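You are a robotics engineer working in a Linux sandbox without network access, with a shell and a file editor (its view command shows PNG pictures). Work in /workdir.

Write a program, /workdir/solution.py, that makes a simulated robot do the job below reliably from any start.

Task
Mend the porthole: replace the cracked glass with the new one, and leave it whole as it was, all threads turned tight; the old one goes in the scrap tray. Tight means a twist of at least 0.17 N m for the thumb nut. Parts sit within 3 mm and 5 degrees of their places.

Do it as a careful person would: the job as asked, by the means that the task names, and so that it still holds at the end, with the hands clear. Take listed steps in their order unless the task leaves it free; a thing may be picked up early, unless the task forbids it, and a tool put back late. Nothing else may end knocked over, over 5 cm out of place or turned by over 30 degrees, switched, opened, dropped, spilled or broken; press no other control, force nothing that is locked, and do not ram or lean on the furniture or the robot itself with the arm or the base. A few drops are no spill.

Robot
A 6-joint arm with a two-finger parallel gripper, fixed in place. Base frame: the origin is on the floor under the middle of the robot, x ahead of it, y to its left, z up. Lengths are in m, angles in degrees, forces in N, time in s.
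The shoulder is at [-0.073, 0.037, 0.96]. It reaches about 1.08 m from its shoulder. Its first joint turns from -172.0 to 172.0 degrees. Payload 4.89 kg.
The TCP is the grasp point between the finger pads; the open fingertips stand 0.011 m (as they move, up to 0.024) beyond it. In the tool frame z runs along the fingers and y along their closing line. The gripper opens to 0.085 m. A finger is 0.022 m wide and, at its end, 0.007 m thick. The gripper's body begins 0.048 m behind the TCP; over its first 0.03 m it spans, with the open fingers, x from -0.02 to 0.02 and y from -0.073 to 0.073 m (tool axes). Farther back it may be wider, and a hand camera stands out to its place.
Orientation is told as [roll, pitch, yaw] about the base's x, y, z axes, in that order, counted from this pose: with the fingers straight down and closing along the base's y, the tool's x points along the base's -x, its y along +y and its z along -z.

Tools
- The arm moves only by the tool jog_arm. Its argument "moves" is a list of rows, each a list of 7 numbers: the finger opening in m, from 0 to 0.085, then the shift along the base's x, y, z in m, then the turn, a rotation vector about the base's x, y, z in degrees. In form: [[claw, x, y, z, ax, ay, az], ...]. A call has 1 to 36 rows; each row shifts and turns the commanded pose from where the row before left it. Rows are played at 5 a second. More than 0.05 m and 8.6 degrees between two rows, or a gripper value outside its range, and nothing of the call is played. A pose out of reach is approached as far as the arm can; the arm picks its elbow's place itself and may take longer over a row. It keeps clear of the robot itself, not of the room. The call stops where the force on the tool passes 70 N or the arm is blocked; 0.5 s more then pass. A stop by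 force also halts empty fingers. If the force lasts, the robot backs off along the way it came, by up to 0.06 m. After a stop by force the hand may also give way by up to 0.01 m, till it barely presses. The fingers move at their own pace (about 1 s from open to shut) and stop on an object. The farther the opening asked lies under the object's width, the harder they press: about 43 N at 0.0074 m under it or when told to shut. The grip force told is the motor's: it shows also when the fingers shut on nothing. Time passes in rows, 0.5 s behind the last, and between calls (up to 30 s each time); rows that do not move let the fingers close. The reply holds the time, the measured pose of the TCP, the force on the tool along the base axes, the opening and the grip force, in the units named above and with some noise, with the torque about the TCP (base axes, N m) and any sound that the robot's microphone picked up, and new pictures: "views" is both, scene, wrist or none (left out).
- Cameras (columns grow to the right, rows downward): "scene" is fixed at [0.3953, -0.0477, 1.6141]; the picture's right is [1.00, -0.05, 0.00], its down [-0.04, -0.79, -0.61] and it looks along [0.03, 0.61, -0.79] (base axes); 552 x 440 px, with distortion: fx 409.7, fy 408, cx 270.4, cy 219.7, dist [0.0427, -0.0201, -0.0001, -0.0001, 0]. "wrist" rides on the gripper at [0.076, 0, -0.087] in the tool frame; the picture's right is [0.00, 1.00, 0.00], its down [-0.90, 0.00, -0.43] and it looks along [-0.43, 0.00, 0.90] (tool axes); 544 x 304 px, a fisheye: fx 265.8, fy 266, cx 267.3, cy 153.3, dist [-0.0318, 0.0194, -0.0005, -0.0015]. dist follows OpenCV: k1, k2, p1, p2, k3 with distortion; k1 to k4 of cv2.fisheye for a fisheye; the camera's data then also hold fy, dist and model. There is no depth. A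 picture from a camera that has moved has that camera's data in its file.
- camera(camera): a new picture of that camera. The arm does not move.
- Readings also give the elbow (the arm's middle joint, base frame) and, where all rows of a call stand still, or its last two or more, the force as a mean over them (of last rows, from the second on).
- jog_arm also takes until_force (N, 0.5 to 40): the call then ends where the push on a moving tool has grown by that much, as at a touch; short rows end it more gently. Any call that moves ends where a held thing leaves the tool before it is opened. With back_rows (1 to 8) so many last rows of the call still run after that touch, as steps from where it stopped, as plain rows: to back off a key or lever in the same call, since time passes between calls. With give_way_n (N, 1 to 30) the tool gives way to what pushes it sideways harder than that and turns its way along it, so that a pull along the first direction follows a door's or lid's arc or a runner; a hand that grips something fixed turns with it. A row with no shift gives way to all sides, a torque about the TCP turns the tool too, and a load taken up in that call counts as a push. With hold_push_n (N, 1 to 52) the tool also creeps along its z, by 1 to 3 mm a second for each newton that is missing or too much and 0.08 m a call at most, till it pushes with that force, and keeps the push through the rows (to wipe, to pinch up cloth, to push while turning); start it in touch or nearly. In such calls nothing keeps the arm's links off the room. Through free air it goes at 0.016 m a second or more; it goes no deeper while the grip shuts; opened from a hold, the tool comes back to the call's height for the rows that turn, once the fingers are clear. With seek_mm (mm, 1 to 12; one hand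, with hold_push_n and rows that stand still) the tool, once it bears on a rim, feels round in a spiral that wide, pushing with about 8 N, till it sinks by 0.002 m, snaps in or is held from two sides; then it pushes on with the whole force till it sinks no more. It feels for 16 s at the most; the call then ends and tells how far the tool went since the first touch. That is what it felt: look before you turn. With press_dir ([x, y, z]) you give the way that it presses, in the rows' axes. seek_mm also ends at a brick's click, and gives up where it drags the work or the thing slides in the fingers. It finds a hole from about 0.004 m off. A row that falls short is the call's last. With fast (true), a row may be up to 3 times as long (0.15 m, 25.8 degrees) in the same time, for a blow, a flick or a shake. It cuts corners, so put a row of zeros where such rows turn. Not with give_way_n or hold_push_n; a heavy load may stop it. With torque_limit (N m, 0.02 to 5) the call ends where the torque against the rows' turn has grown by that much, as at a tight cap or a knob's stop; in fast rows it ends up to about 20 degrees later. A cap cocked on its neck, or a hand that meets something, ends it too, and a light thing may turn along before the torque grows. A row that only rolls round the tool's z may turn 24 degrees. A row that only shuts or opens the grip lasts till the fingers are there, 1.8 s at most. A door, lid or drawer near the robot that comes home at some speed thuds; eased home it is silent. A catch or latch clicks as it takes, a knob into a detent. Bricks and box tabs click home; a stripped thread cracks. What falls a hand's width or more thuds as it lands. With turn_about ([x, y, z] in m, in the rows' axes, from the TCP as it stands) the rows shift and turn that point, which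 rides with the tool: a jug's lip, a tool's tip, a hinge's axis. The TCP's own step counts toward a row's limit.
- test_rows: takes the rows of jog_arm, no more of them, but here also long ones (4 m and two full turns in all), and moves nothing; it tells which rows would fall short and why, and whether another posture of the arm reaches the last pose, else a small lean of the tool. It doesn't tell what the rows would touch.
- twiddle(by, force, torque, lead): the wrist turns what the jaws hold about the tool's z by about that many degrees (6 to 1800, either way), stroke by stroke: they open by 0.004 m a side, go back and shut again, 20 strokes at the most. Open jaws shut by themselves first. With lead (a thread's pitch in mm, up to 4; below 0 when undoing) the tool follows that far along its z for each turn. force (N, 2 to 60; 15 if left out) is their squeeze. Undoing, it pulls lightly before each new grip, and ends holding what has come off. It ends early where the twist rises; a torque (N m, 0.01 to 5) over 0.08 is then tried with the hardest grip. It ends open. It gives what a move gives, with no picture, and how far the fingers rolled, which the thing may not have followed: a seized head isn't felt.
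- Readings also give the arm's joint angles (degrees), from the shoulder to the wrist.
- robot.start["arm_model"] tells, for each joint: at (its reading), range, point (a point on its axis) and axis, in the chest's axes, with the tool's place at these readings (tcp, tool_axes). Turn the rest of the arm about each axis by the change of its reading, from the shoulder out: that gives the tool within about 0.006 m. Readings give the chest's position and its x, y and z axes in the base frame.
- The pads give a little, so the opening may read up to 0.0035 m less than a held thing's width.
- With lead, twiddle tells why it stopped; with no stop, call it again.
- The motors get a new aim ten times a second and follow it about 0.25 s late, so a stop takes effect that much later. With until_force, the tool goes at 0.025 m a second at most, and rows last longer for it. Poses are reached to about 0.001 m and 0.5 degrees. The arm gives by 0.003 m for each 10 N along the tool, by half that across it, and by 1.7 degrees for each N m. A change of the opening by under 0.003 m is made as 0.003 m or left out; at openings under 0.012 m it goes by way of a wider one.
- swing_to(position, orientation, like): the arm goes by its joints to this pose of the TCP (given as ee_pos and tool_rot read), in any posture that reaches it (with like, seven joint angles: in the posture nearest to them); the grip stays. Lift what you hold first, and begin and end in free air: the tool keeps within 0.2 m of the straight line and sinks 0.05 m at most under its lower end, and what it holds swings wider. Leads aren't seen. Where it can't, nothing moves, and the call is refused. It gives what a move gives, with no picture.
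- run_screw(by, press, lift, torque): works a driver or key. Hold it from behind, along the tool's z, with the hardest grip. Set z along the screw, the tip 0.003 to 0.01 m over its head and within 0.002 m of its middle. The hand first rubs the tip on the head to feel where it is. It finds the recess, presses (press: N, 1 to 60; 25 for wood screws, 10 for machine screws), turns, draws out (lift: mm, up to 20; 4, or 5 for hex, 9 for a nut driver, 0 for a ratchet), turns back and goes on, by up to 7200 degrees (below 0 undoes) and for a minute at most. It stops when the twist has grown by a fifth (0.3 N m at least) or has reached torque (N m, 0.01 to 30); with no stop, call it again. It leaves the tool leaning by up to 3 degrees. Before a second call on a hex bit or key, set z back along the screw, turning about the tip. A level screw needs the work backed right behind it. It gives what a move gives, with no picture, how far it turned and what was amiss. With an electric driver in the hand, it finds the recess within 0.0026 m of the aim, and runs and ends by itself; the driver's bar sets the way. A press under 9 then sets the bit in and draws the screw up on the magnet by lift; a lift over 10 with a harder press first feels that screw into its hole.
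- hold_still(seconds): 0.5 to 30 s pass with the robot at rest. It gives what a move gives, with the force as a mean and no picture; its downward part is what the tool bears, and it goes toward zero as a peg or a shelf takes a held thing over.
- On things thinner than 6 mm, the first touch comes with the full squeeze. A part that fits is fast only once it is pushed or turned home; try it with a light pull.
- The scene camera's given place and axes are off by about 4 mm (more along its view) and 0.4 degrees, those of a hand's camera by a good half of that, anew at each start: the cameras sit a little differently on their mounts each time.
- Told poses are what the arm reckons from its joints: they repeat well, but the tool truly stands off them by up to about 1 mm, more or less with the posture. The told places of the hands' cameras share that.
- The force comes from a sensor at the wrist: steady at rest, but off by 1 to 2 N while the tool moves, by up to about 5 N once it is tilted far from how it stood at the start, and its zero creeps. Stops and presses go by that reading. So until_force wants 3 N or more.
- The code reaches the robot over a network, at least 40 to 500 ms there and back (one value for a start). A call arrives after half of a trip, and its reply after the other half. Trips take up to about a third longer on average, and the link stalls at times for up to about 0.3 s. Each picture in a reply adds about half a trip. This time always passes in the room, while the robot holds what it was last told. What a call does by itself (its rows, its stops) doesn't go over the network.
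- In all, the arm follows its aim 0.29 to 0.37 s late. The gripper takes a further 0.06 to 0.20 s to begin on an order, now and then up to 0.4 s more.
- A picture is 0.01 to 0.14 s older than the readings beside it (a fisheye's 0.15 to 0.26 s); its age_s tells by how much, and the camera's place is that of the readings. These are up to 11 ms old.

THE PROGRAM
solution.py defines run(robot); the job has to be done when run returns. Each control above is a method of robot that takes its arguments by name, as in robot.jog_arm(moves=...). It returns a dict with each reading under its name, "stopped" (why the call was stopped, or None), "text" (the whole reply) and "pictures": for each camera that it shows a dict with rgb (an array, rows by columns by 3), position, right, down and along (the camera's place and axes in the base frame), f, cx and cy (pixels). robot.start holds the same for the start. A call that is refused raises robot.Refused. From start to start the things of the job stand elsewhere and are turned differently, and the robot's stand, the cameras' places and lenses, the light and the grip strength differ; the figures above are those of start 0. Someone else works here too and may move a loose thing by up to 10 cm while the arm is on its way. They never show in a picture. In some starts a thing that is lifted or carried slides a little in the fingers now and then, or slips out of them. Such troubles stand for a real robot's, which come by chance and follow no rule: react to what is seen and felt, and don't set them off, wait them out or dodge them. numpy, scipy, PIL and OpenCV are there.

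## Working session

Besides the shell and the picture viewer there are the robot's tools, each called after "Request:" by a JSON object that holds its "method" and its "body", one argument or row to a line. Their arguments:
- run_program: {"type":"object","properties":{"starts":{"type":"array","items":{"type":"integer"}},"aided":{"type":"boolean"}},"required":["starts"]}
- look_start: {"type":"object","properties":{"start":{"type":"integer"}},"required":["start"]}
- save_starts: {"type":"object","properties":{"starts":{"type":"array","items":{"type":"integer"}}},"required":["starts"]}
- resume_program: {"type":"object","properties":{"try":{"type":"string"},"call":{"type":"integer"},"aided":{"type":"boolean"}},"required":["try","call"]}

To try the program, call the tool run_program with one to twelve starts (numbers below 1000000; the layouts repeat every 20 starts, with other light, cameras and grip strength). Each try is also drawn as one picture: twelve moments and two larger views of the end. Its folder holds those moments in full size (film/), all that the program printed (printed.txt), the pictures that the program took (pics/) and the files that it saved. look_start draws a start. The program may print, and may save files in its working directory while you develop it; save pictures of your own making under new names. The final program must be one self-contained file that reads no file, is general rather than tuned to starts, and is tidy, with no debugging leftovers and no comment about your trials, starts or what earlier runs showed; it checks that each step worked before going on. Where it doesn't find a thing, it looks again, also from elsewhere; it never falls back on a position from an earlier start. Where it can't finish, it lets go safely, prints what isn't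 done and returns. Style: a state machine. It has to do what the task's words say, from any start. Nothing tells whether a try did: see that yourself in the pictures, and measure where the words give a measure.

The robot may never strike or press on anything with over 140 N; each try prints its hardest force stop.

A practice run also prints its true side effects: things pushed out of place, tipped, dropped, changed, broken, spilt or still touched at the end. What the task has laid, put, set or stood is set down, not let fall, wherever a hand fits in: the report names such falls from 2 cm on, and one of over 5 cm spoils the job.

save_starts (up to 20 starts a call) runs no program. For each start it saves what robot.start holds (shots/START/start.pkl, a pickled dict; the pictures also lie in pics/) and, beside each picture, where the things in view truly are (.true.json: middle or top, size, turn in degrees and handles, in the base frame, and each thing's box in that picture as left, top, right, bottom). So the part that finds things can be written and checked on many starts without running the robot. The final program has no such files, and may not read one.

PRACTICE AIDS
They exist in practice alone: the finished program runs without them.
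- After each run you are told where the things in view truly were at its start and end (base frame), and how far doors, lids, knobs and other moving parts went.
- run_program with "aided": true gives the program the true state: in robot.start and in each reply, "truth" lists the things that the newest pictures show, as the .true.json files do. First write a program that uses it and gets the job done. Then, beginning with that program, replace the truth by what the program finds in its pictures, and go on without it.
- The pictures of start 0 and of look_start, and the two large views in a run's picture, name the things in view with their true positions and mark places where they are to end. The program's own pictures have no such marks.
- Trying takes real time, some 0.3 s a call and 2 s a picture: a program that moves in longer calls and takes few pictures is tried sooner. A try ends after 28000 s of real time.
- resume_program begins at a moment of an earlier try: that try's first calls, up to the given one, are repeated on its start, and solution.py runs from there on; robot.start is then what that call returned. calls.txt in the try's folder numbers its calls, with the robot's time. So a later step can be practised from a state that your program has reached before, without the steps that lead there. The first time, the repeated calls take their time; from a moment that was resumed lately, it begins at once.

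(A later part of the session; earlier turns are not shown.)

```bash
cd /workdir; cat src/c_arm.py src/e_hand.py
```

```text
# ---------------------------------------------------------------------------------------------
# The arm
# ---------------------------------------------------------------------------------------------
WIDE = 0.085
WRIST_LIMIT = 166
ROLL_STEP = 23.8


class Mishap(Exception):
    """A step went wrong in a way that a new attempt may put right."""


class Dropped(Mishap):
    """The held part left the fingers."""


class Cramped(Mishap):
    """There is no room for the hand."""


class OutOfReach(Mishap):
    """The arm went only as far as it could."""


def raised(matrix, height):
    return pose((0, 0, height)) @ matrix


def bearing(place):
    return np.degrees(np.arctan2(place[1], place[0]))


def between(start, end, turn, count):
    """Poses that lead in equal steps from start to end while turning so far about the upright."""
    leans = [Rotation.from_matrix((matrix @ pose(yaw=-yaw_of(matrix)))[:3, :3]).as_rotvec()
             for matrix in (start, end)]
    return [nudged(pose(start[:3, 3] + (end - start)[:3, 3] * part, yaw_of(start) + turn * part),
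                   np.r_[0, 0, 0, leans[0] + (leans[1] - leans[0]) * part])
            for part in np.arange(1, count + 1) / count]


def hand_points(opening):
    """Points that fill the fingers, the gripper's body and its camera, in the hand's axes."""
    body = [box((-0.02, 0.02), (-0.073, 0.073), (0.048, 0.078)),
            box((-0.04, 0.04), (-0.06, 0.06), (0.078, 0.14)),
            box((-0.06, 0.06), (-0.06, 0.06), (0.14, 0.3)),
            box((-0.1, -0.04), (-0.03, 0.03), (0.075, 0.11))]
    points = []
    for block in finger_blocks(opening) + body:
        shares = box(*[np.linspace(0, 1, count) for count in (6, 6, 6)])
        weights = np.abs(1 - shares[:, None] - box((0, 1), (0, 1), (0, 1))).prod(-1)
        points.append(weights @ block)
    return np.vstack(points)


class Arm:
    """Moves the hand, and keeps track of its aim, the pose that was last commanded."""

    def __init__(self, robot):
        self.robot = robot
        self.reading = robot.start
        self.opening = WIDE
        self.aim = self.hand
        self.mount = np.linalg.inv(self.hand) @ told_camera(self.reading["pictures"]["wrist"])

    @property
    def hand(self):
        return pose(self.reading["ee_pos"], *self.reading["tool_rot"][::-1])

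    @property
    def wrist(self):
        return self.reading["joint angles"][6]

    @property
    def width(self):
        return self.reading["width"]

    def heading(self, place):
        """The yaw at which the wrist is in the middle of its range when the hand is at a place."""
        return self.reading["joint angles"][0] + wrap(bearing(place) - bearing(self.reading["ee_pos"]))

    def turn_to(self, goal):
        """The turn about the upright that reaches a pose within the wrist's range."""
        now = self.reading["joint angles"][0] - self.wrist
        now += wrap(yaw_of(self.aim) - now)
        middle = self.heading(goal[:3, 3])
        return middle + wrap(yaw_of(goal) - middle) - now

    def rows(self, goals, step, swing=8.3):
        start, turned, path = self.aim, 0.0, [self.aim]
        for goal in goals:
            turn = self.turn_to(goal) - turned
            lean = np.degrees(np.linalg.norm(goal[:3, 2] - start[:3, 2]))
            count = max(np.linalg.norm((goal - start)[:3, 3]) / step, (abs(turn) + 1.2 * lean) / swing)
            path += between(start, goal, turn, max(1, int(np.ceil(count))))
            start, turned = goal, turned + turn
        path = np.array(path)
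        shifts = np.diff(np.round(path[:, :3, 3], 4), axis=0)
        turns = Rotation.from_matrix(path[1:, :3, :3] @ path[:-1, :3, :3].transpose(0, 2, 1))
        return np.c_[np.full(len(shifts), self.opening), shifts, turns.as_rotvec(degrees=True)].tolist()

    def still(self, count=1):
        return [[self.opening, 0, 0, 0, 0, 0, 0]] * count

    def play(self, rows, views="none", **guards):
        """Plays rows, and tells whether a guard on force or torque ended them early."""
        for first in range(0, len(rows), 36):
            last = first + 36 >= len(rows)
            self.reading = self.robot.jog_arm(moves=rows[first:first + 36],
                                              views=views if last else "none", **guards)
            stopped = self.reading["stopped"]
            short = "out of reach" in self.reading["text"]
            for row in rows[first:first + 36]:
                self.aim = nudged(self.aim, np.r_[row[1:4], np.radians(row[4:])])
            if stopped or short:
                self.aim = self.hand
            if stopped and "left the tool" in stopped:
                raise Dropped("the held part slipped out of the fingers")
            if short:
                raise OutOfReach("a move fell short: out of reach")
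            if stopped and not guards:
                raise Mishap("a move fell short: " + stopped)
            if stopped:
                return True
        return False

    def trim_aim(self):
        """In free air, what lasts of the gap between aim and hand is an error of the aim."""
        turn = Rotation.from_matrix(self.hand[:3, :3] @ self.aim[:3, :3].T).as_rotvec()
        gap = np.r_[(self.hand - self.aim)[:3, 3], turn]
        self.aim = nudged(self.aim, gap * (1 if np.linalg.norm(gap[:3]) > 0.0015 else 0.3))

    def move(self, *goals, step=0.04):
        self.play(self.rows(goals, step))
        self.trim_aim()

    def feel(self, goal, force, step=0.002):
        """Moves slowly, and tells whether something resisted with that force on the way."""
        return self.play(self.rows([goal], step), until_force=force)

    def reaches(self, *goals):
        rows = self.rows(goals, 0.3, 30)
        return "fall short" not in self.robot.test_rows(moves=rows)["text"]

    def set_fingers(self, opening):
        self.opening = opening
        self.play(self.still())

    def roll_rows(self, angle, step=ROLL_STEP, rise=0.0):
        count = max(1, int(np.ceil(abs(angle) / step)))
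        rises = np.diff(np.round(np.linspace(0, rise, count + 1), 4))
        return [[self.opening, 0, 0, float(up), 0, 0, angle / count] for up in rises]

    def roll_wrist(self, angle):
        """Turns the upright hand on the spot till the wrist joint stands at that angle."""
        self.play(self.roll_rows(self.wrist - angle))

    def look(self, *goals):
        """The wrist camera's view after the hand has come to rest at the last of the goals."""
        self.play((self.rows(goals, 0.04) if goals else []) + self.still(2), views="wrist")
        self.trim_aim()
        return View(self.reading["pictures"]["wrist"], self.hand, self.mount, self.width)


# ---------------------------------------------------------------------------------------------
# Handling the parts
# ---------------------------------------------------------------------------------------------
GAP = 0.007             # how far a carried part keeps above what is under it
BACK_OFF = 0.032        # from how far the fingers come straight at a part, and how far they draw back
DRAG = 0.025            # how far a part is drawn when the fingers have no room round it
NUT_LEAN = (-25, 65)    # how far the hand can be pitched near the table, for its camera and body


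def lean_of(grip):
    """By how much a part is pitched in the hand."""
    return np.degrees(np.arctan2(grip[0, 2], grip[2, 2]))


def righting_pitch(grip):
    """The hand's pitch that stands the held part upright, or else on its rim, and the tilt left."""
    for rest in (0, 90, -90):
        wanted = wrap(rest - lean_of(grip))
        pitch = np.clip(wanted, *NUT_LEAN)
        if abs(wanted - pitch) <= 12:
            return pitch, abs(rest)
    return 0.0, 180


class Handler:
    """Takes, carries and sets down one part at a time."""

    def __init__(self, arm, bench):
        self.arm, self.bench = arm, bench
        self.held = None
        self.grip = None        # pose of the held part in the hand

    def surroundings(self, part):
        """The relief without the part, and without what may cling to it."""
        return self.bench.relief(part, self.bench.gasket if part is self.bench.bezel else None)

    def choose(self, options, part, margin=0.004, openings=None):
        """Of (cost, hand pose) pairs, the pose that is cheapest, clear of things and in reach.
        Failed attempts at the part bring in an element of chance."""
        relief = self.surroundings(part)
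        points = np.vstack([hand_points(gap) for gap in openings or (part.opening, part.width)])
        ranked = []
        for cost, hand in options:
            twist = abs(wrap(yaw_of(hand) - self.arm.heading(hand[:3, 3])))
            filled = apply(hand, points)
            clearance = min(relief.clearance(filled),
                            self.bench.headroom(filled[points[:, 2] > 0.045]).min())
            if twist < (WRIST_LIMIT if tilt_of(hand) < 25 else 125) and clearance > -0.001:
                cost += (twist / 150) ** 2 + 400 * max(0.0, margin - clearance)
                ranked.append((cost + part.attempts * RANDOM.random(), hand))
        for _, hand in sorted(ranked, key=lambda entry: entry[0])[:12]:
            if self.arm.reaches(hovering(hand @ pose(BACK_OFF * UP)), hand):
                return hand
        raise Cramped("the hand finds no room for the %s" % part.name)

    def grasps(self, part):
        """The ways to take a loose part, with their costs. Of a leaning part, the level width is
        the easiest to get at."""
        if isinstance(part, Nut) and tilt_of(part.where) > 1:
            return self.tumbled_grasps(part)
        facing = yaw_of(part.where if part.folds else self.bench.frame.where)
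        options = []
        for spin in range(0, 360, 120 if part.folds else 15):
            for flip in (0, 180):
                hand = part.where @ pose(yaw=spin) @ pose(part.grip, flip)
                cost = abs(wrap(yaw_of(hand) - facing)) / 200 + 8 * abs(hand[2, 1])
                options += [(cost, hand), (cost + 3, hand @ pose(0.003 * UP))]
        return options

    @staticmethod
    def tumbled_grasps(nut):
        """The ways to take a nut across its rim. Those are cheapest from which it can be set down
        nearest to upright; the others only serve to bring it into the open."""
        options = []
        for spin in range(0, 360, 15):
            closing = (nut.where @ pose(yaw=spin))[:3, 1]
            if abs(closing[2]) > 0.55:
                continue
            level = pose(apply(nut.where, nut.waist * UP), bearing(closing) - 90, 0,
                         np.degrees(np.arcsin(closing[2])))
            for pitch in (-15, 0, 15, 30, 45, 60):
                for depth in (0.019, 0.0215, 0.024):
                    hand = level @ pose(pitch=pitch) @ pose(depth * UP)
                    grip = np.linalg.inv(hand) @ nut.where
                    back, rest = righting_pitch(grip)
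                    left = abs(wrap(lean_of(grip) + back)) - rest
                    options.append((rest / 20 + (tilt_of(hand) + abs(back)) / 100
                                    + abs(left) / 20 + 60 * depth, hand))
        return options

    def take(self, part):
        """Closes the fingers on a part that has just been looked at, and lifts it."""
        arm = self.arm
        try:
            if part.attempts % 3 == 2 and not part.fitted:
                raise Cramped("the %s cannot be taken where it lies" % part.name)
            hand = part.where @ pose(part.grip) if part.fitted else self.choose(
                self.grasps(part), part, 0.002 if isinstance(part, Nut) else 0.004)
        except Cramped:
            self.drag(part)
            raise
        finally:
            part.attempts += 1
        arm.opening, part.fitted = part.opening, False
        arm.move(*self.bench.travel(hand @ pose(BACK_OFF * UP)))
        if arm.feel(hand, 6, 0.003) and np.linalg.norm((hand - arm.hand)[:3, 3]) > 0.0037:
            raise Mishap("the fingers met something on their way to the %s" % part.name)
        grip = np.linalg.inv(arm.hand) @ part.where
        aside = apply(grip, part.waist * UP)[1]
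        grip[1, 3] += np.sign(aside) * part.grip[1] - aside
        arm.set_fingers(part.squeeze)
        if not -0.0045 < arm.width - part.width < 0.002:
            raise Mishap("the fingers did not close on the %s" % part.name)
        self.held, self.grip = part, grip
        self.lift()

    def drag(self, part):
        """Draws a part towards the open, with the shut fingertips pressing lightly on its top."""
        arm, relief = self.arm, self.surroundings(part)
        corners = apply(part.where, part.corners)
        top = corners[corners[:, 2] > corners[:, 2].max() - 0.002].mean(0)

        def crowding(way):
            ahead = corners + np.linspace(0.2, 1, 5)[:, None, None] * polar(DRAG, way)
            heights = relief.height(ahead)
            return np.maximum(heights - ahead[..., 2], 0).mean() + 0.1 * heights.mean()

        way = min(RANDOM.uniform(0, 360, 12), key=crowding)
        options = [(100 * shift, pose(top + polar(shift, way, finger_reach(0)), yaw))
                   for shift in (0, 0.004, 0.008) for yaw in range(0, 360, 20)]
        hand = self.choose(options, part, 0.002, (0.0,))
        arm.opening = 0.0
        arm.move(*self.bench.travel(raised(hand, 0.012)))
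        if arm.feel(raised(hand, -0.006), 4, 0.001):
            arm.feel(pose(polar(DRAG, way)) @ arm.aim, 7, 0.003)
        arm.move(raised(arm.aim, 0.02))

    def clear_height(self, hand, relief):
        """The height of the hand, at that place and turn, at which it and its part are clear."""
        part, where = self.held, hand @ self.grip
        corners = apply(where, part.corners) - part.belly * UP
        points = apply(hand, hand_points(part.width + 0.01))
        ground = relief.highest(apply(where, part.waist * UP), part.radius + 0.008)
        rise = max(ground - corners[:, 2].min(), -relief.clearance(points),
                   -self.bench.headroom(np.vstack([corners, points])).min())
        return hand[2, 3] + rise + GAP

    def lift(self):
        """Raises the held part clear of what it rested on, or off the studs."""
        arm, part = self.arm, self.held
        rise = self.clear_height(arm.aim, self.surroundings(part)) - arm.aim[2, 3]
        if arm.feel(raised(arm.aim, max(rise, GAP)), 9, 0.003):
            self.release()
            raise Mishap("the %s does not come free" % part.name)

    def carry(self, goal):
        """Carries the held part low over the things on the table, till it is just above the goal."""
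        arm, relief = self.arm, self.surroundings(self.held)
        turn, lean = arm.turn_to(goal), abs(tilt_of(goal) - tilt_of(arm.aim))
        count = int(max(apart(arm.aim, goal) / 0.012, (abs(turn) + lean) / 7)) + 1
        path = [arm.aim, *between(arm.aim, goal, turn, count)]
        heights = np.pad([self.clear_height(hand, relief) for hand in path], 1, "edge")
        heights = np.max([heights[:-2], heights[1:-1], heights[2:]], axis=0)
        path = [raised(hand, height - hand[2, 3]) for hand, height in zip(path, heights)]
        if arm.play(arm.rows(path, 0.016), until_force=7 + lean / 20):
            raise Mishap("the %s met something on its way" % self.held.name)
        arm.trim_aim()
        self.check_held()

    def check_held(self):
        if self.arm.width < self.held.width - 0.0045:
            raise Dropped("the %s is no longer between the fingers" % self.held.name)

    def lower(self, goal, beyond):
        """Lowers the held part till it bears on something. Tells how far above the goal that is."""
        self.arm.feel(raised(goal, -beyond), 4, 0.0015)
        self.check_held()
        return self.arm.hand[2, 3] - goal[2, 3]

    def part_with(self):
        """Notes that the held part is out of the hand, somewhere near where it was held."""
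        if self.held is not None:
            self.held.where = self.arm.hand @ self.grip
        self.held = None

    def release(self):
        """Opens the fingers a little and draws them straight back, as far as the arm reaches."""
        arm = self.arm
        opening = min(WIDE, arm.width + 0.012) if self.held is None else self.held.opening
        self.part_with()
        arm.set_fingers(opening)
        with contextlib.suppress(OutOfReach):
            arm.move(arm.aim @ pose(BACK_OFF * UP), step=0.015)

    def resting(self, place, yaw, pitch):
        """The hand's pose at which the held part, or else a fingertip, rests on the level of a place."""
        part, hand = self.held, pose(yaw=yaw, pitch=pitch)
        where = hand @ self.grip
        fingers = apply(hand, np.vstack(finger_blocks(part.width)))
        hand[:2, 3] = place[:2] - apply(where, part.waist * UP)[:2]
        hand[2, 3] = place[2] - min(apply(where, part.corners)[:, 2].min(), fingers[:, 2].min())
        return hand

    def set_down(self, goal):
        self.carry(goal)
        self.lower(goal, 0.006)
        self.held.attempts = 0
        self.release()

    def park(self):
        """Sets the held part down on the bare table, upright if one turn of the hand can do that."""
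        arm, part = self.arm, self.held
        part.where = arm.hand @ self.grip
        pitch, rest = righting_pitch(self.grip)
        spots = self.bench.free_spots(part, max(part.radius + 0.018, 0.034))
        spots = spots[:120:8] if abs(pitch) < 30 else spots[::1 + len(spots) // 40]
        relief, points = self.surroundings(part), hand_points(part.opening)
        options = []
        for spot in spots:
            for turn in range(-180, 180, 20):
                yaw = yaw_of(arm.aim) + turn
                hand, opposite = (self.resting(spot, yaw + half, pitch) for half in (0, 180))
                twist = abs(wrap(yaw - arm.heading(spot)))
                if rest and (abs(twist - 90) > 25 or relief.clearance(apply(opposite, points)) < 0):
                    continue
                options.append((8 * apart(hand, arm.aim) + abs(turn) / 250, hand))
        self.set_down(self.choose(options, part, 0.001))

    def sight_grip(self, view):
        """Measures how the part sits in the fingers, in which it may have slid."""
        part, own = self.held, [view.in_hand()]
        near = refine(part.marks, self.grip, own, GRIPPED / 4)
        freedom = GRIPPED * ((1, 1, 0.05, 1, 0.05, 1) if isinstance(part, Nut) else 1)
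        far = search(part.marks, scattered(self.grip[None], 3000, 1.5 * freedom), own, freedom)[0]
        self.grip = (far if far[1] > near[1] + 0.18 else near)[0]

    def seat_hand(self, seat, yaw):
        """The hand's pose that brings the held part to a seat; at that yaw if the part is round."""
        if self.held.folds:
            return seat @ np.linalg.inv(self.grip)
        hand = pose(yaw=yaw, pitch=-lean_of(self.grip))
        hand[:3, 3] = seat[:3, 3] - (hand @ self.grip)[:3, 3]
        return hand

    def insert(self, seat, tolerance, yaw):
        """Brings the held part to a seat, given in the frame's axes, and lowers it home. Tells
        how far above the seat it came to rest."""
        arm, frame, part = self.arm, self.bench.frame, self.held
        goal = self.seat_hand(frame.where @ seat, yaw)
        for _ in range(3):
            self.carry(goal)
            view, before = arm.look(), goal
            self.sight_grip(view)
            if not self.bench.follow(frame, [view], least=0.002):
                raise Mishap("the frame is not where it was")
            goal = self.seat_hand(frame.where @ seat, yaw)
            if np.abs(goal - before)[:3, 3].max() < 0.003:
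                break
        above = arm.aim[2, 3] - goal[2, 3]
        for shift in [np.zeros(3)] + [polar(0.0013, angle) for angle in (0, 180, 60, 240, 120, 300)]:
            aim = pose(shift) @ goal
            arm.move(raised(aim, above), step=0.004)
            height = self.lower(aim, 0.005)
            if height < tolerance:
                part.attempts = 0
                return height
            above = height + 0.003
            arm.move(raised(arm.aim, 0.003), step=0.004)
        raise Mishap("the %s does not go home" % part.name)
```

```bash
cd /workdir; cat src/b_things.py; diff src_v16/f_job.py src/f_job.py
```

```text
# ---------------------------------------------------------------------------------------------
# The things of the job. Each has its origin in the middle of its underside. Its marks are what
# the cameras look for; its blocks are convex lumps that the hand has to keep clear of.
# ---------------------------------------------------------------------------------------------
TABLE = 0.74
STUD_CIRCLE = 0.047
STUD_TOP = 0.069
LUG = (STUD_CIRCLE, 0, 0)


def drum(radius, low, high, centre=(0, 0, 0)):
    return np.array([polar(radius, angle, z) + centre
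                     for z in (low, high) for angle in range(0, 360, 30)])


def around(times, *blocks):
    return [apply(pose(yaw=360 * i / times), block) for block in blocks for i in range(times)]


def hoop(inner, outer, height):
    return around(12, np.array([polar(radius, angle, z) for radius in (inner, outer)
                                for angle in (-16, 16) for z in (0, height)]))


def glass_rim(z, side):
    """The near half of the upper rim shines, and so does the far half of the lower one, which
    refraction lifts to half height."""
    marks = ring(RIDGE, 0.0254, z, 40)
    marks[:, 6:9] = marks[:, 9:12] = side * 0.98 * marks[:, :3] * (1, 1, 0) / 0.0254 + 0.19 * UP
    return marks


def knurl(radius, z, count):
    """Upright lines round a wall."""
    marks = ring(EDGE, radius, z, count, face=0)
    marks[:, 3:6] = UP
    return marks


def side_on(marks):
    """The marks, showing only where their face is turned almost fully to the camera."""
    return marks * np.r_[[1] * 6, [0.19] * 6, 1]


class Thing:
    """Something on the table. It looks the same in as many turns about z as it has folds."""
    belly = 0.0     # depth of what may cling to its underside

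    def __init__(self, name):
        self.name = name
        self.where = None


class Frame(Thing):
    folds = 1
    marks = np.vstack([ring(EDGE, 0.0706, 0.0288, 72), ring(BRASS, 0.063, 0.028, 18),
                       repeated(4, line(EDGE, (0.0845, -0.07, 0.0184), (0.0845, 0.07, 0.0184), 16),
                                ring(WOOD, 0.009, 0.02, 3, centre=(0.068, 0.068, 0)))])
    blocks = [box((-0.085, 0.085), (-0.085, 0.085), (0, 0.02)), drum(0.072, 0, 0.028),
              *hoop(0.027, 0.031, 0.032), *around(3, drum(0.003, 0, STUD_TOP, LUG))]
    assembled = np.vstack([marks, ring(EDGE, 0.0076, 0.076, 12),
                           repeated(3, ring(HOLE, 0.0033, 0.074, 10, centre=LUG))])


class Tray(Thing):
    folds = 2
    floor = 0.004
    marks = repeated(2, line(EDGE, (0.06, -0.05, 0.031), (0.06, 0.05, 0.031), 12),
                     line(EDGE, (-0.045, 0.065, 0.031), (0.045, 0.065, 0.031), 12),
                     ring(RED, 0.047, 0.02, 8, span=(0, 180)))
    blocks = [box((-0.06, 0.06), (-0.065, 0.065), (0, floor)),
              *around(2, box((0.056, 0.06), (-0.065, 0.065), (0, 0.032)),
                      box((-0.06, 0.06), (0.061, 0.065), (0, 0.032)))]


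class Board(Thing):
    folds = 4
    marks = repeated(4, line(EDGE, (0.115, -0.105, 0.009), (0.115, 0.105, 0.009), 12),
                     line(EDGE, (0.109, -0.1, 0.009), (0.109, 0.1, 0.009), 11),
                     line(GREY, (0.097, -0.1, 0.01), (0.097, 0.1, 0.01), 5))
    blocks = [box((-0.115, 0.115), (-0.115, 0.115), (0, 0.01))]


class Part(Thing):
    """A part of the porthole. It is taken across its width with the TCP at grip, and belongs at
    seat in the axes of its holder. While it is fitted there, it goes where the holder goes."""
    folds = 0       # a round part has none
    waist = 0.005   # height of its middle
    steepest = 50   # the most that it may lean when it lies loose
    askew = 4       # the most that it may seem to lean in its seat
    sure = 0.6      # agreement at which a find needs no second opinion
    core = np.zeros((0, 3))     # points well inside it, where nothing else can be

    def __init__(self, name, holder, seat, fitted=True):
        super().__init__(name)
        self.holder, self.seat, self.fitted = holder, seat, fitted
        self.corners = np.vstack(self.blocks)
        self.attempts = 0       # how often in a row a step with it has failed


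class Nut(Part):
    radius, width, opening, squeeze, grip = 0.0125, 0.0245, 0.036, 0.016, (0, 0, 0.031)
    waist, steepest = 0.0095, 180
    marks = np.vstack([ring(EDGE, 0.0121, 0.014, 24, wall=True), ring(HOLE, 0.0031, 0.014, 12),
                       ring(BRASS, 0.008, 0.014, 8), ring(BRASS, 0.0122, waist, 8, face=0),
                       ring(EDGE, 0.0121, 0.0055, 24, face=-1, wall=True),
                       ring(EDGE, 0.0068, 0, 12, face=-1), ring(HOLE, 0.003, 0, 12, face=-1),
                       ring(BRASS, 0.0095, 0.005, 8, face=-1),
                       side_on(ring(EDGE, 0.0068, 0, 24, face=0)),
                       side_on(ring(BRASS, 0.0068, 0.002, 12, face=0)),
                       side_on(knurl(0.0122, waist, 36))])
    blocks = [drum(0.0125, 0.005, 0.014), drum(0.007, 0, 0.005)]
    core = ring(BRASS, 0.0075, waist, 8)[:, :3]


class Guard(Part):
    radius, width, opening, squeeze, grip = 0.056, 0.0157, 0.030, 0.006, (0, 0, 0.037)
    folds = 3
    marks = np.vstack([ring(EDGE, 0.0077, 0.02, 12), ring(GREY, 0.004, 0.02, 4),
                       repeated(3, ring(EDGE, 0.0089, 0.004, 12, centre=LUG, span=(-155, 155)),
                                ring(HOLE, 0.0033, 0.004, 6, centre=LUG),
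                                ring(GREY, 0.006, 0.004, 5, centre=LUG),
                                line(GREY, (0.012, 0, 0.012), (0.036, 0, 0.004), 3))])
    blocks = [drum(0.008, 0.006, 0.02),
              *around(3, drum(0.009, 0, 0.004, LUG),
                      box((0.008, 0.024), (-0.002, 0.002), (0.008, 0.013)),
                      box((0.024, 0.04), (-0.002, 0.002), (0.003, 0.008)))]


class Bezel(Part):
    radius, width, opening, squeeze, grip = 0.056, 0.060, 0.072, 0.050, (0.002, 0, 0.021)
    folds = 3
    belly = 0.008
    marks = np.vstack([ring(EDGE, 0.0199, 0.009, 30), ring(BRASS, 0.025, 0.009, 12),
                       repeated(3, ring(EDGE, 0.0295, 0.009, 10, span=(16, 104)),
                                ring(EDGE, 0.0088, 0.009, 10, centre=LUG, span=(-130, 130)),
                                ring(HOLE, 0.0035, 0.009, 6, centre=LUG),
                                line(EDGE, (0.031, 0.0061, 0.009), (0.04, 0.0061, 0.009), 2),
                                line(EDGE, (0.031, -0.0061, 0.009), (0.04, -0.0061, 0.009), 2),
                                ring(BRASS, 0.006, 0.009, 3, centre=LUG))])
    blocks = [*hoop(0.02, 0.03, 0.009),
              *around(3, drum(0.009, 0, 0.009, LUG), box((0.03, 0.04), (-0.006, 0.006), (0, 0.009)))]


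class Gasket(Part):
    """It is soft, so it is taken by its wall, with one finger inside. The bezel presses it home."""
    radius, width, opening, squeeze, grip = 0.029, 0.0115, 0.022, 0.005, (0, 0.0235, 0.0262)
    askew, sure = 8, 0.5
    marks = np.vstack([ring(EDGE, 0.0288, 0.008, 36, wall=True), ring(EDGE, 0.021, 0.008, 30),
                       ring(RED, 0.025, 0.008, 16)])
    blocks = hoop(0.021, 0.029, 0.008)


class Glass(Part):
    radius, width, opening, squeeze, grip = 0.026, 0.0518, 0.066, 0.043, (0, 0, 0.029)
    sure = 0.7
    marks = np.vstack([glass_rim(0.0163, 1), glass_rim(0.0075, -1)])
    blocks = [drum(0.026, 0, 0.016)]


class Relief:
    """The heights of the table and of some things on it, on a grid of millimetres."""
    SIZE = 1600
    CORNER = np.array([-0.3, -0.5])

    def __init__(self, things):
        self.grid = np.full((self.SIZE, self.SIZE), TABLE, np.float32)
        self.blocks = [apply(thing.where, block) for thing in things if thing.where is not None
                       for block in thing.blocks]
        for block in sorted(self.blocks, key=lambda corners: corners[:, 2].max()):
            hull = cv2.convexHull(self.cells(block).astype(np.int32))
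            cv2.fillConvexPoly(self.grid, hull, float(block[:, 2].max()))

    def solid(self):
        """The space that the things fill, in layers of cubes of two millimetres."""
        solid = np.zeros((50, self.SIZE // 2, self.SIZE // 2), np.uint8)
        for block in self.blocks:
            hull = cv2.convexHull(self.cells(block).astype(np.int32) // 2)
            for layer in solid[self.layers(block).min():self.layers(block).max() + 1]:
                cv2.fillConvexPoly(layer, hull, 1)
        return solid

    @staticmethod
    def layers(points):
        return np.clip((points[..., 2] - TABLE) * 500 - 0.25, 0, 49).astype(int)

    def inside(self, points):
        cells = self.cells(points) // 2
        return self.solid[self.layers(points), cells[..., 1], cells[..., 0]] > 0

    def cells(self, points):
        return np.clip((points[..., :2] - self.CORNER) * 1000 + 0.5, 0, self.SIZE - 1).astype(int)

    def height(self, points):
        cells = self.cells(points)
        return self.grid[cells[..., 1], cells[..., 0]]

    def clearance(self, points):
        return (points[..., 2] - self.height(points)).min(-1)

    def highest(self, place, radius):
        """The greatest height within a radius of a place."""
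        column, row = self.cells(place)
        reach = int(1000 * radius)
        rows, columns = np.ogrid[-reach:reach + 1, -reach:reach + 1]
        patch = self.grid[row - reach:row + reach + 1, column - reach:column + reach + 1]
        return float(patch[np.hypot(rows, columns) <= reach].max())


def placed(points, poses):
    """Up to sixty of the points, at each of many poses."""
    points = points[::1 + len(points) // 60]
    return points @ poses[:, :3, :3].transpose(0, 2, 1) + poses[:, None, :3, 3]


def strewn(centre, radius, count, leans=0.0):
    """Random poses on the table within a radius of a centre, leaning by the given angles."""
    reach, angle = radius * np.sqrt(RANDOM.random(count)), RANDOM.uniform(0, 2 * np.pi, count)
    spins = RANDOM.uniform(0, 360, (2, count))
    poses = np.tile(pose((0, 0, TABLE)), (count, 1, 1))
    angles = np.c_[spins[0], np.broadcast_to(leans, count), spins[1]]
    poses[:, :3, :3] = Rotation.from_euler("zyz", angles, degrees=True).as_matrix()
    poses[:, :2, 3] = centre[:2] + np.c_[reach * np.cos(angle), reach * np.sin(angle)]
    return poses


def fallen(part, centre, radius, count, relief):
    """Random poses in which a part might have come to rest on the relief."""
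    if isinstance(part, Nut):
        leans = RANDOM.choice([0, 0, 180, 180, 42, 90, -1, -1], count)
        leans = np.where(leans < 0, np.degrees(np.arccos(RANDOM.uniform(-1, 1, count))), leans)
    else:
        leans = np.abs(RANDOM.normal(0, 18, count)) * (RANDOM.random(count) < 0.6)
    poses = strewn(centre, radius, count, leans)
    for batch in batches(poses):
        batch[:, 2, 3] -= relief.clearance(placed(part.corners, batch))
    poses[:, 2, 3] += part.belly * RANDOM.integers(2, size=count)
    return poses
10a11
> HARD = 0.42         # twist up to which a nut is turned that is wedged short of tight
104c105
<     def tighten(self, nut, angle):
---
>     def tighten(self, nut, angle, limit=FIRM):
107c108
<         twist = self.strain(nut, -angle, FIRM)
---
>         twist = self.strain(nut, -angle, limit)
110a112,118
>     def tighten_by_rounds(self, nuts):
>         """Goes round and round the nuts, so that the parts under them are not drawn askew."""
>         for _ in range(15):
>             nuts = [nut for nut in nuts if not self.tighten(nut, 35)]
>             if not nuts:
>                 return
> 
120c128
<         back = self.strain(nut, 30, TIGHT + 0.02)
---
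>         back = self.strain(nut, 30, TIGHT + 0.03)
123c131
<         return back > TIGHT + 0.01 and forth > FIRM - 0.04
---
>         return back > TIGHT + 0.03 and forth > FIRM - 0.04
132c140
< STEPS = ("find porthole", "find new glass", "find tray", "remove nuts", "remove guard",
---
> STEPS = ("find porthole", "find tray", "find new glass", "remove nuts", "remove guard",
134c142
<          "fit bezel", "fit guard", "fit nuts", "tighten nuts", "test nuts")
---
>          "fit bezel", "fit guard", "fit nuts", "tighten nuts", "retighten nuts", "test nuts")
148c156
<         self.to_remove = list(self.bench.nuts)
---
>         self.to_remove, self.to_test = list(self.bench.nuts), list(self.bench.nuts)
173c181,183
<             self.arm.move(raised(self.arm.aim, max(0.0, TABLE + 0.2 - self.arm.aim[2, 3])))
---
>             clear = pose(pulled_in(self.arm.aim[:3, 3], 0.85), yaw_of(self.arm.aim))
>             clear[2, 3] = TABLE + 0.22
>             self.arm.move(*self.bench.travel(clear))
190c200,201
<         handler.release()
---
>         if handler.held is not None or self.arm.aim[2, 3] < TABLE + HOVER + 0.02:
>             handler.release()
214c225,226
<         self.bench.confirm_seat(part)
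---
>         if not self.bench.sits_right(part):
>             raise Mishap("the %s does not sit right" % part.name)
226,229d237
<         return self.find_new_glass
< 
<     def find_new_glass(self):
<         self.bench.locate(self.bench.new_glass)
233,234c241
<         if self.bench.tray.where is None:
<             self.bench.survey()
---
>         self.bench.survey()
236a244,247
>         return self.find_new_glass
> 
>     def find_new_glass(self):
>         self.bench.locate(self.bench.new_glass)
285,286c296,299
<         self.bench.look_at(self.bench.gasket)
<         self.fit(self.bench.gasket, 0.0037)
---
>         bench, gasket = self.bench, self.bench.gasket
>         bench.look_at(gasket)
>         if apart(gasket.where, bench.frame.where @ gasket.seat) > 0.005 or not bench.sits_right(gasket):
>             self.fit(gasket, 0.0037)
293,295c306
<         if not bench.gasket.fitted and not bench.gasket_clings():
<             return self.fit_gasket
<         if not bench.gasket.fitted:
---
>         if bench.gasket_clings():
296a308,310
>         elif not bench.gasket.fitted:
>             return self.fit_gasket
>         bench.gasket.fitted = False
333,338c347
<         """Goes round and round the nuts, so that the parts under them are not drawn askew."""
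<         loose = list(self.bench.nuts)
<         for _ in range(15):
<             loose = [nut for nut in loose if not self.spanner.tighten(nut, 35)]
<             if not loose:
<                 break
---
>         self.spanner.tighten_by_rounds(self.bench.nuts)
342,349c351,363
<         """A nut that is only wedged gets room when the others are eased."""
<         bench, spanner = self.bench, self.spanner
<         bench.check(bench.frame)
<         weak = [nut for nut in bench.nuts if not spanner.holds(nut)]
<         if not weak:
<             return None
<         print("test nuts: not yet tight: " + ", ".join(nut.name for nut in weak))
<         others = [nut for nut in bench.nuts if nut is not weak[0]]
---
>         """Ends the job when all the nuts hold, one after the other."""
>         self.bench.check(self.bench.frame)
>         for _ in range(len(self.to_test)):
>             if not self.spanner.holds(self.to_test[0]):
>                 print("test nuts: the %s is not yet tight" % self.to_test[0].name)
>                 return self.retighten_nuts
>             self.to_test[0].attempts = 0
>             self.to_test.append(self.to_test.pop(0))
>         return None
> 
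>     def retighten_nuts(self):
>         """A nut that is only wedged gets room when the others are eased, by more each time."""
>         spanner, (weak, *others) = self.spanner, self.to_test
351,352c365,367
<             spanner.loosen(nut, 35)
<         spanner.tighten(weak[0], 35)
---
>             spanner.loosen(nut, min(35 + 20 * weak.attempts, 95))
>         spanner.tighten(weak, 35, HARD)
>         weak.attempts += 1
355c370,371
<         return self.tighten_nuts
---
>         spanner.tighten_by_rounds(self.to_test)
>         return self.test_nuts
```

```bash
cd /workdir; cat src/d_find.py
```

```text
# ---------------------------------------------------------------------------------------------
# Knowing where things are
# ---------------------------------------------------------------------------------------------
HOVER = 0.12        # height of the TCP over the table at which the fingers clear the porthole
LIKELY = 0.42       # agreement below which a find is no find
CELL = 0.004        # step of the map of the table
LOOM = 2.2          # how steeply an unknown thing is taken to rise from its outline
OUTLINE = 0.5       # weight of a nut's outline beside the agreement of its lines
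ALL_ROUND = (-135, -45, 45, 135)


def pulled_in(place, limit):
    """The place, brought nearer to the robot if it lies beyond that distance."""
    scale = min(1.0, limit / np.linalg.norm(place[:2]))
    return np.array([place[0] * scale, place[1] * scale, place[2]])


def hovering(hand):
    """The hand's pose, raised over the top of everything and brought within easy reach."""
    place = pulled_in(np.r_[hand[:2, 3], max(hand[2, 3], TABLE + HOVER)], 0.925)
    return pose(place - hand[:3, 3]) @ hand


def depth_inside(region):
    """For each cell of the table's map, how far it lies inside a region."""
    padded = np.pad(region, 1).astype(np.uint8)
    return CELL * cv2.distanceTransform(padded, cv2.DIST_L2, 5)[1:-1, 1:-1]


def turned_like(where, model, folds):
    """Of the poses in which a thing looks the same, the one that is nearest to a model pose."""
    if not folds:
        axis = where[:3, 2]
        return pose(where[:3, 3], bearing(axis) if abs(axis[2]) < 0.9999 else 0, tilt_of(where))
    options = [where @ pose(yaw=360 * i / folds) for i in range(folds)]
    return max(options, key=lambda option: option[:3, 0] @ model[:3, 0])


class Bench:
    """The things on the table, and the ways of finding them with the cameras."""

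    def __init__(self, arm):
        self.arm = arm
        self.frame, self.tray, self.board = Frame("frame"), Tray("scrap tray"), Board("board")
        frame = self.frame
        self.old_glass = Glass("cracked glass", frame, pose((0, 0, 0.028)))
        self.new_glass = Glass("new glass", frame, self.old_glass.seat, fitted=False)
        self.gasket = Gasket("gasket", frame, pose((0, 0, 0.039)))
        self.bezel = Bezel("bezel", frame, pose((0, 0, 0.047)))
        self.guard = Guard("guard", frame, pose((0, 0, 0.056)))
        self.nuts = [Nut(name + " nut", frame, pose(polar(STUD_CIRCLE, 120 * i, 0.06)))
                     for i, name in enumerate(("first", "second", "third"))]
        self.parts = [self.old_glass, self.new_glass, self.gasket, self.bezel, self.guard, *self.nuts]
        self.spots = self.bare = self.unknown = None
        self.surveys = 0
        self.album = []     # views of the frame with nothing astray on it, and the hand's poses

    def relief(self, *without):
        things = [self.frame, self.tray, self.board, *self.parts]
        return Relief([thing for thing in things if thing not in without])

    def place(self, thing, where):
        thing.where = where
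        for part in self.parts:
            if part.fitted and part.holder is thing:
                part.where = where @ part.seat

    def travel(self, goal):
        """The poses by which the empty hand gets to a goal over the top of everything."""
        aim = self.arm.aim
        if apart(aim, goal) < 0.004 and abs(self.arm.turn_to(goal)) < 3:
            return [goal]
        return [*[hovering(end) for end in (aim, goal) if end[2, 3] < TABLE + HOVER], goal]

    def headroom(self, points):
        """How far points are above the things on the table that are no part of the job."""
        if self.unknown is None:
            return points[..., 2] - TABLE
        cells = np.round((points[..., :2] - self.spots[0, 0, :2]) / CELL).astype(int)
        cells = np.clip(cells, 0, len(self.unknown) - 1)
        return points[..., 2] - self.unknown[cells[..., 1], cells[..., 0]]

    def view_from(self, place, yaw, pitch=0.0):
        limit = 0.92 - 0.3 * max(0.0, place[2] - 0.9) - 0.004 * pitch
        hand = pose(pulled_in(place, limit), yaw, pitch)
        hand = raised(hand, max(0.0, -self.headroom(apply(hand, hand_points(WIDE))).min()))
        return self.arm.look(*self.travel(hand))

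    def views_of(self, place, height, turns):
        """Views from over a place, with the camera swung round it by each of the turns."""
        self.arm.opening = WIDE
        spot = np.r_[place[:2], max(TABLE + HOVER - 0.02, place[2] + height)]
        middle = self.arm.heading(spot)
        turns = sorted(turns, reverse=bool(self.arm.wrist < 0))
        return [self.view_from(spot, middle + turn) for turn in turns]

    def overviews(self, centre):
        """Three views from high up along the table, from a little elsewhere each time."""
        self.arm.opening = WIDE
        middle = np.r_[centre[:2], TABLE + 0.28] - polar(0.03, 137.5 * self.surveys)
        self.surveys += 1
        sides = sorted((-0.2, 0.0, 0.2), reverse=bool(self.arm.aim[1, 3] > centre[1]))
        return [self.view_from(middle + (0, side, 0), 0, 18) for side in sides]

    def spot(self, thing, views, centre, radius):
        """The best fit of the frame, the tray or the board within a radius of a centre."""
        seeds = strewn(centre, radius, int(3000 + 150000 * radius ** 2))
        where, score = search(thing.marks, seeds, views, 2 * LEVEL)[0]
        if thing.where is not None:
            where = turned_like(where, thing.where, 4 if thing is self.frame else thing.folds)
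        return where, score

    def follow(self, thing, views, least=0.0):
        """Finds the frame, the tray or the board anew in views of its place, and tells whether
        that worked. A shift of less than least is put down to the views."""
        for radius in (0.01, 0.14):
            where, score = self.spot(thing, views, thing.where[:3, 3], radius)
            if score > LIKELY:
                if apart(where, thing.where) >= least:
                    self.place(thing, where)
                return True
        return False

    def check(self, thing):
        """Looks where the frame or the tray stands now."""
        self.arm.opening = WIDE
        for _ in range(3):
            before = thing.where
            height = HOVER if thing is self.frame else 0.17
            yaw = yaw_of(before) if thing is self.frame else self.arm.heading(before[:3, 3])
            view = self.view_from(before[:3, 3] + height * UP, yaw)
            if not self.follow(thing, [view]):
                self.survey()
            elif apart(before, thing.where) < 0.01:
                return
        raise Mishap("the %s is not to be found" % thing.name)

    def discover(self):
        """Finds the frame roughly: in the scene picture, else by looking round with the hand."""
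        centre = np.array([0.5, 0.2, TABLE])
        scene = View(self.arm.robot.camera(camera="scene")["pictures"]["scene"])
        where, score = self.spot(self.frame, [scene], centre, 0.7)
        for angle in (35, 70, 0, -35, -70):
            if score > LIKELY:
                break
            place = polar(0.7, angle, TABLE + 0.3)
            where, score = self.spot(self.frame, [self.view_from(place, angle, 18)], place, 0.35)
        if score <= LIKELY:
            raise Mishap("the porthole is not to be found")
        self.place(self.frame, where)

    def calibrate(self):
        """Views the whole porthole from four sides. That tells which way it faces, and how the
        wrist camera really sits on the hand."""
        place = self.frame.where[:3, 3]
        far = self.views_of(place, 0.2, (0,))
        where, score = search(Frame.marks, strewn(place, 0.03, 5000), far, LEVEL + UPRIGHT)[0]
        if score < LIKELY:
            raise Mishap("the porthole is not where it seemed to be")
        self.arm.mount = raised(self.arm.mount, TABLE - where[2, 3])
        self.place(self.frame, raised(where, TABLE - where[2, 3]))
        views = far + self.views_of(self.frame.where[:3, 3], HOVER, ALL_ROUND)
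        spreads = np.r_[[0.003] * 3, [0.006] * 3, 0.003, 0.003, 0.03]

        def fitted(marks, start):
            def place(x):
                for view in views:
                    view.camera = view.hand @ nudged(self.arm.mount, x[:6])
                return nudged(start, np.r_[x[6:8], 0, 0, 0, x[8]])
            x = adjust(marks, place, views, spreads, (7, 6, 5, 4, 3, 2, 2, 1.5, 1.5))
            return place(x), nudged(self.arm.mount, x[:6])

        where = fitted(Frame.marks, self.frame.where)[0]
        holes = Frame.assembled[Frame.assembled[:, 12] == HOLE]
        where = max((where @ pose(yaw=90 * i) for i in range(4)),
                    key=lambda option: agreement(holes, option, views))
        where, mount = fitted(Frame.assembled, where)
        if min(agreement(marks, where, views) for marks in (Frame.marks, holes)) < LIKELY:
            raise Mishap("the views of the porthole do not agree")
        self.arm.mount = mount
        self.place(self.frame, where)
        self.remember(views[1:])

    def remember(self, views):
        self.album = [(view, np.linalg.inv(self.frame.where) @ view.hand) for view in views]

    def changes(self):
        """Views that show only what is new on the frame; brass is hard to make out on brass."""
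        self.arm.opening = WIDE
        return [self.arm.look(*self.travel(self.frame.where @ hand)).against(earlier)
                for earlier, hand in self.album]

    def survey(self):
        """Looks over the table for the frame, the tray, the board and the bare cloth between."""
        centre = self.frame.where[:3, 3]
        views = self.overviews(centre)
        for thing in (self.frame, self.tray, self.board):
            if thing.where is None or not self.follow(thing, views):
                where, score = self.spot(thing, views, centre, 0.45)
                if score > LIKELY:
                    self.place(thing, where)
        steps = np.arange(-0.44, 0.44, CELL)
        self.spots = np.dstack(np.meshgrid(centre[0] + steps, centre[1] + steps, TABLE))
        green = [np.nan_to_num(view.share(GREEN, self.spots)) for view in views]
        self.bare = cv2.medianBlur((np.max(green, axis=0) > 0.5).astype(np.uint8), 3) > 0
        known = self.bare | (self.relief().height(self.spots) > TABLE + 0.001)
        self.unknown = TABLE + np.minimum(LOOM * depth_inside(~known), 0.24)
        return views

    def free_spots(self, part, room):
        """Places on the bare table with that much room round them, nearest to the part first."""
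        free = self.bare & (self.relief(part).height(self.spots) < TABLE + 0.001)
        roomy = (depth_inside(free) > room) & (np.linalg.norm(self.spots[..., :2], axis=2) < 0.88)
        spots = self.spots[::2, ::2][roomy[::2, ::2]]
        return spots[np.argsort(np.linalg.norm(spots - part.where[:3, 3], axis=1))]

    def shun(self, part):
        """Strikes the place of a part off the bare table: something may lie under it."""
        if self.bare is not None:
            self.bare &= np.linalg.norm((self.spots - part.where[:3, 3])[..., :2], axis=2) > part.radius

    def candidates(self, part, views, centre, radius):
        """Fits of a loose part within a radius of a centre, best first. It has to rest on
        something, and cannot be where something else is."""
        relief = self.relief(part)
        twins = [other.where[:3, 3] for other in self.parts if type(other) is type(part)
                 and other is not part and other.where is not None]

        def plausible(poses):
            corners, places = placed(part.corners, poses), poses[:, :3, 3]
            possible = ((corners[..., 2].min(1) > TABLE - 0.004)
                        & (np.linalg.norm(places[:, :2] - centre[:2], axis=1) < radius + 0.01)
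                        & (poses[:, 2, 2] >= np.cos(np.radians(part.steepest + 0.1)) - 1e-3)
                        & ~relief.inside(placed(part.core, poses)).any(1))
            for twin in twins:
                possible &= np.linalg.norm(places - twin, axis=1) > 0.9 * part.radius
            afloat = np.maximum(relief.clearance(corners) - part.belly - 0.004, 0)
            strange = self.headroom(places) < -0.05
            return possible * np.where(strange, 0.6, 1) / (1 + (afloat / 0.01) ** 2)

        seeds = fallen(part, centre, radius, int(min(20000 + 3e6 * radius ** 2, 90000)), relief)
        if part.where is not None:
            seeds = np.vstack([seeds, scattered(part.where[None], 500, FREE)])
        found = search(part.marks, seeds, views, FREE, plausible, 0.005 + radius / 10)
        if isinstance(part, Nut):
            found += [refine(part.marks, found[0][0] @ pose(2 * height * UP, pitch=180), views, FREE)
                      for height in (0.007, part.waist)]
        fits = [self.levelled(part, fit, views, relief) for fit in found]
        if isinstance(part, Nut):
            fits = [(where, score + OUTLINE * (np.mean([view.contrast(part.blocks, where)
                                                        for view in views]) - 0.5))
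                    for where, score in fits]
        fits = [(where, score * plausible(where[None])[0]) for where, score in fits]
        return sorted(fits, key=lambda fit: -fit[1])

    @staticmethod
    def levelled(part, fit, views, relief):
        """The fit with the part lying flat, unless the views speak for a tilt. On even ground a
        nut cannot lean just a little."""
        where, score = fit
        middle = part.corners.mean(0)
        flat = pose(yaw=yaw_of(where)) if where[2, 2] > 0 else pose(pitch=180)
        flat[:3, 3] = apply(where, middle) - flat[:3, :3] @ middle
        flat, flat_score = refine(part.marks, flat, views, FREE * (1, 1, 1, 1e-3, 1e-3, 1))
        even = np.ptp(relief.height(apply(flat, part.corners))) < 0.002
        doubt = 0.25 if isinstance(part, Nut) and even and abs(where[2, 2]) > 0.9 else 0.05
        return (flat, flat_score) if flat_score > score - doubt else fit

    def examine(self, part, place):
        """The best fit of a part in close views of a place."""
        fit = self.candidates(part, self.views_of(place, 0.1, (-50, 50)), place, 0.035)[0]
        found = fit[0][:3, 3]
        if fit[1] > part.sure - 0.25 and np.linalg.norm((found - place)[:2]) > 0.02:
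            fit = self.candidates(part, self.views_of(found, 0.1, (-50, 50)), found, 0.02)[0]
        return fit

    def specks(self, nut, views):
        """Places on the table where the views show a lone speck of brass, the clearest first."""
        steps = np.arange(-1.0, 1.0, CELL)
        spots = np.dstack(np.meshgrid(steps, steps, TABLE + 0.008))
        brass = [np.nan_to_num(view.share(BRASS, spots)).astype(np.float32) for view in views]
        lone = np.sort([blur(share, 1.5) - 2 * blur(share, 6) for share in brass], axis=0)[-2:].mean(0)
        peaks = (lone == cv2.dilate(lone, np.ones((9, 9)))) & (lone > 0.12)
        for other in self.nuts:
            if other is not nut:
                peaks &= np.linalg.norm(spots - other.where[:3, 3], axis=2) > 0.022
        return spots[peaks][np.argsort(-lone[peaks])][:3]

    def sightings(self, part):
        """Fits of a loose part in a widening search: where it was last, on the frame, round the
        last place or else on the parts board, and anywhere on the table."""
        middle, tried = self.frame.where[:3, 3], []

        def closer_looks(views, centre, radius, count):
            places = [where[:3, 3] for where, _ in self.candidates(part, views, centre, radius)]
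            if isinstance(part, Nut):
                places = [*self.specks(part, views), *places[:2]]
            for place in places[:count]:
                if all(np.linalg.norm(place - other) > 0.015 for other in tried):
                    tried.append(place)
                    yield self.examine(part, place)

        if part.where is not None:
            yield self.examine(part, part.where[:3, 3])
            if isinstance(part, Nut):
                yield self.astray_on_frame(part)
        near = self.board.where if part.where is None else part.where
        if near is not None:
            views = self.views_of(near[:3, 3], 0.19, (-90, 0, 90))
            yield from closer_looks(views, near[:3, 3], 0.165, 4)
        yield from closer_looks(self.survey(), middle, 0.42, 6)
        if isinstance(part, Nut):
            scene = View(self.arm.robot.camera(camera="scene")["pictures"]["scene"])
            for place in self.specks(part, [scene]):
                yield self.examine(part, place)

    def astray_on_frame(self, nut):
        """The best fit of a nut among what is new on the frame, where it shows no outline."""
        changes = self.changes()
        where, score = self.candidates(nut, changes, self.frame.where[:3, 3], 0.11)[0]
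        if score > 0.12:
            views = changes + self.views_of(where[:3, 3], 0.1, (-50, 50))
            where, score = self.candidates(nut, views, where[:3, 3], 0.012)[0]
        return where, score + OUTLINE * 0.6

    def locate(self, part):
        """Searches for a loose part till it is found for sure, or takes the best likely find."""
        where, best = None, 0.0
        for fit in self.sightings(part):
            if fit[1] > best:
                where, best = fit
            if best > part.sure:
                break
        if best < part.sure - 0.18:
            raise Mishap("the %s is not to be found" % part.name)
        part.where = turned_like(where, part.where, part.folds)

    def look_at(self, part):
        """Brings the part's place up to date. A loose nut may turn out to be on its stud."""
        if part.fitted:
            self.check(part.holder)
            return
        self.locate(part)
        if isinstance(part, Nut):
            off = np.linalg.inv(self.frame.where @ part.seat) @ part.where
            part.fitted = bool(np.linalg.norm(off[:2, 3]) < 0.003 and -0.003 < off[2, 3] < 0.012
                               and tilt_of(off) < 12)

    def lies_aside(self, part):
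        """Whether the part lies flat, neither on the frame nor in the tray."""
        ground = Relief([self.frame, self.tray]).height(part.where[:3, 3])
        return not part.fitted and tilt_of(part.where) < 5 and ground < TABLE + 0.001

    def gasket_clings(self):
        """Whether the bezel, lying flat, has the gasket under it."""
        place = self.bezel.where[:3, 3]
        return place[2] - self.relief(self.bezel, self.gasket).highest(place, 0.025) > Bezel.belly / 2

    def sits_right(self, part):
        """Checks by sight whether a part sits in its seat on the frame, and notes it if so."""
        views = self.views_of(self.frame.where[:3, 3], HOVER, ALL_ROUND)
        if not self.follow(self.frame, views):
            raise Mishap("the frame is not where it was")
        seat = self.frame.where @ part.seat
        where, score = refine(part.marks, seat, views, FREE)
        off = np.linalg.inv(seat) @ where
        if (score < min(LIKELY, part.sure - 0.15) or np.linalg.norm(off[:3, 3]) > 0.003
                or tilt_of(off) > part.askew):
            return False
        part.fitted, part.where = True, seat
        self.remember(views)
        return True
```

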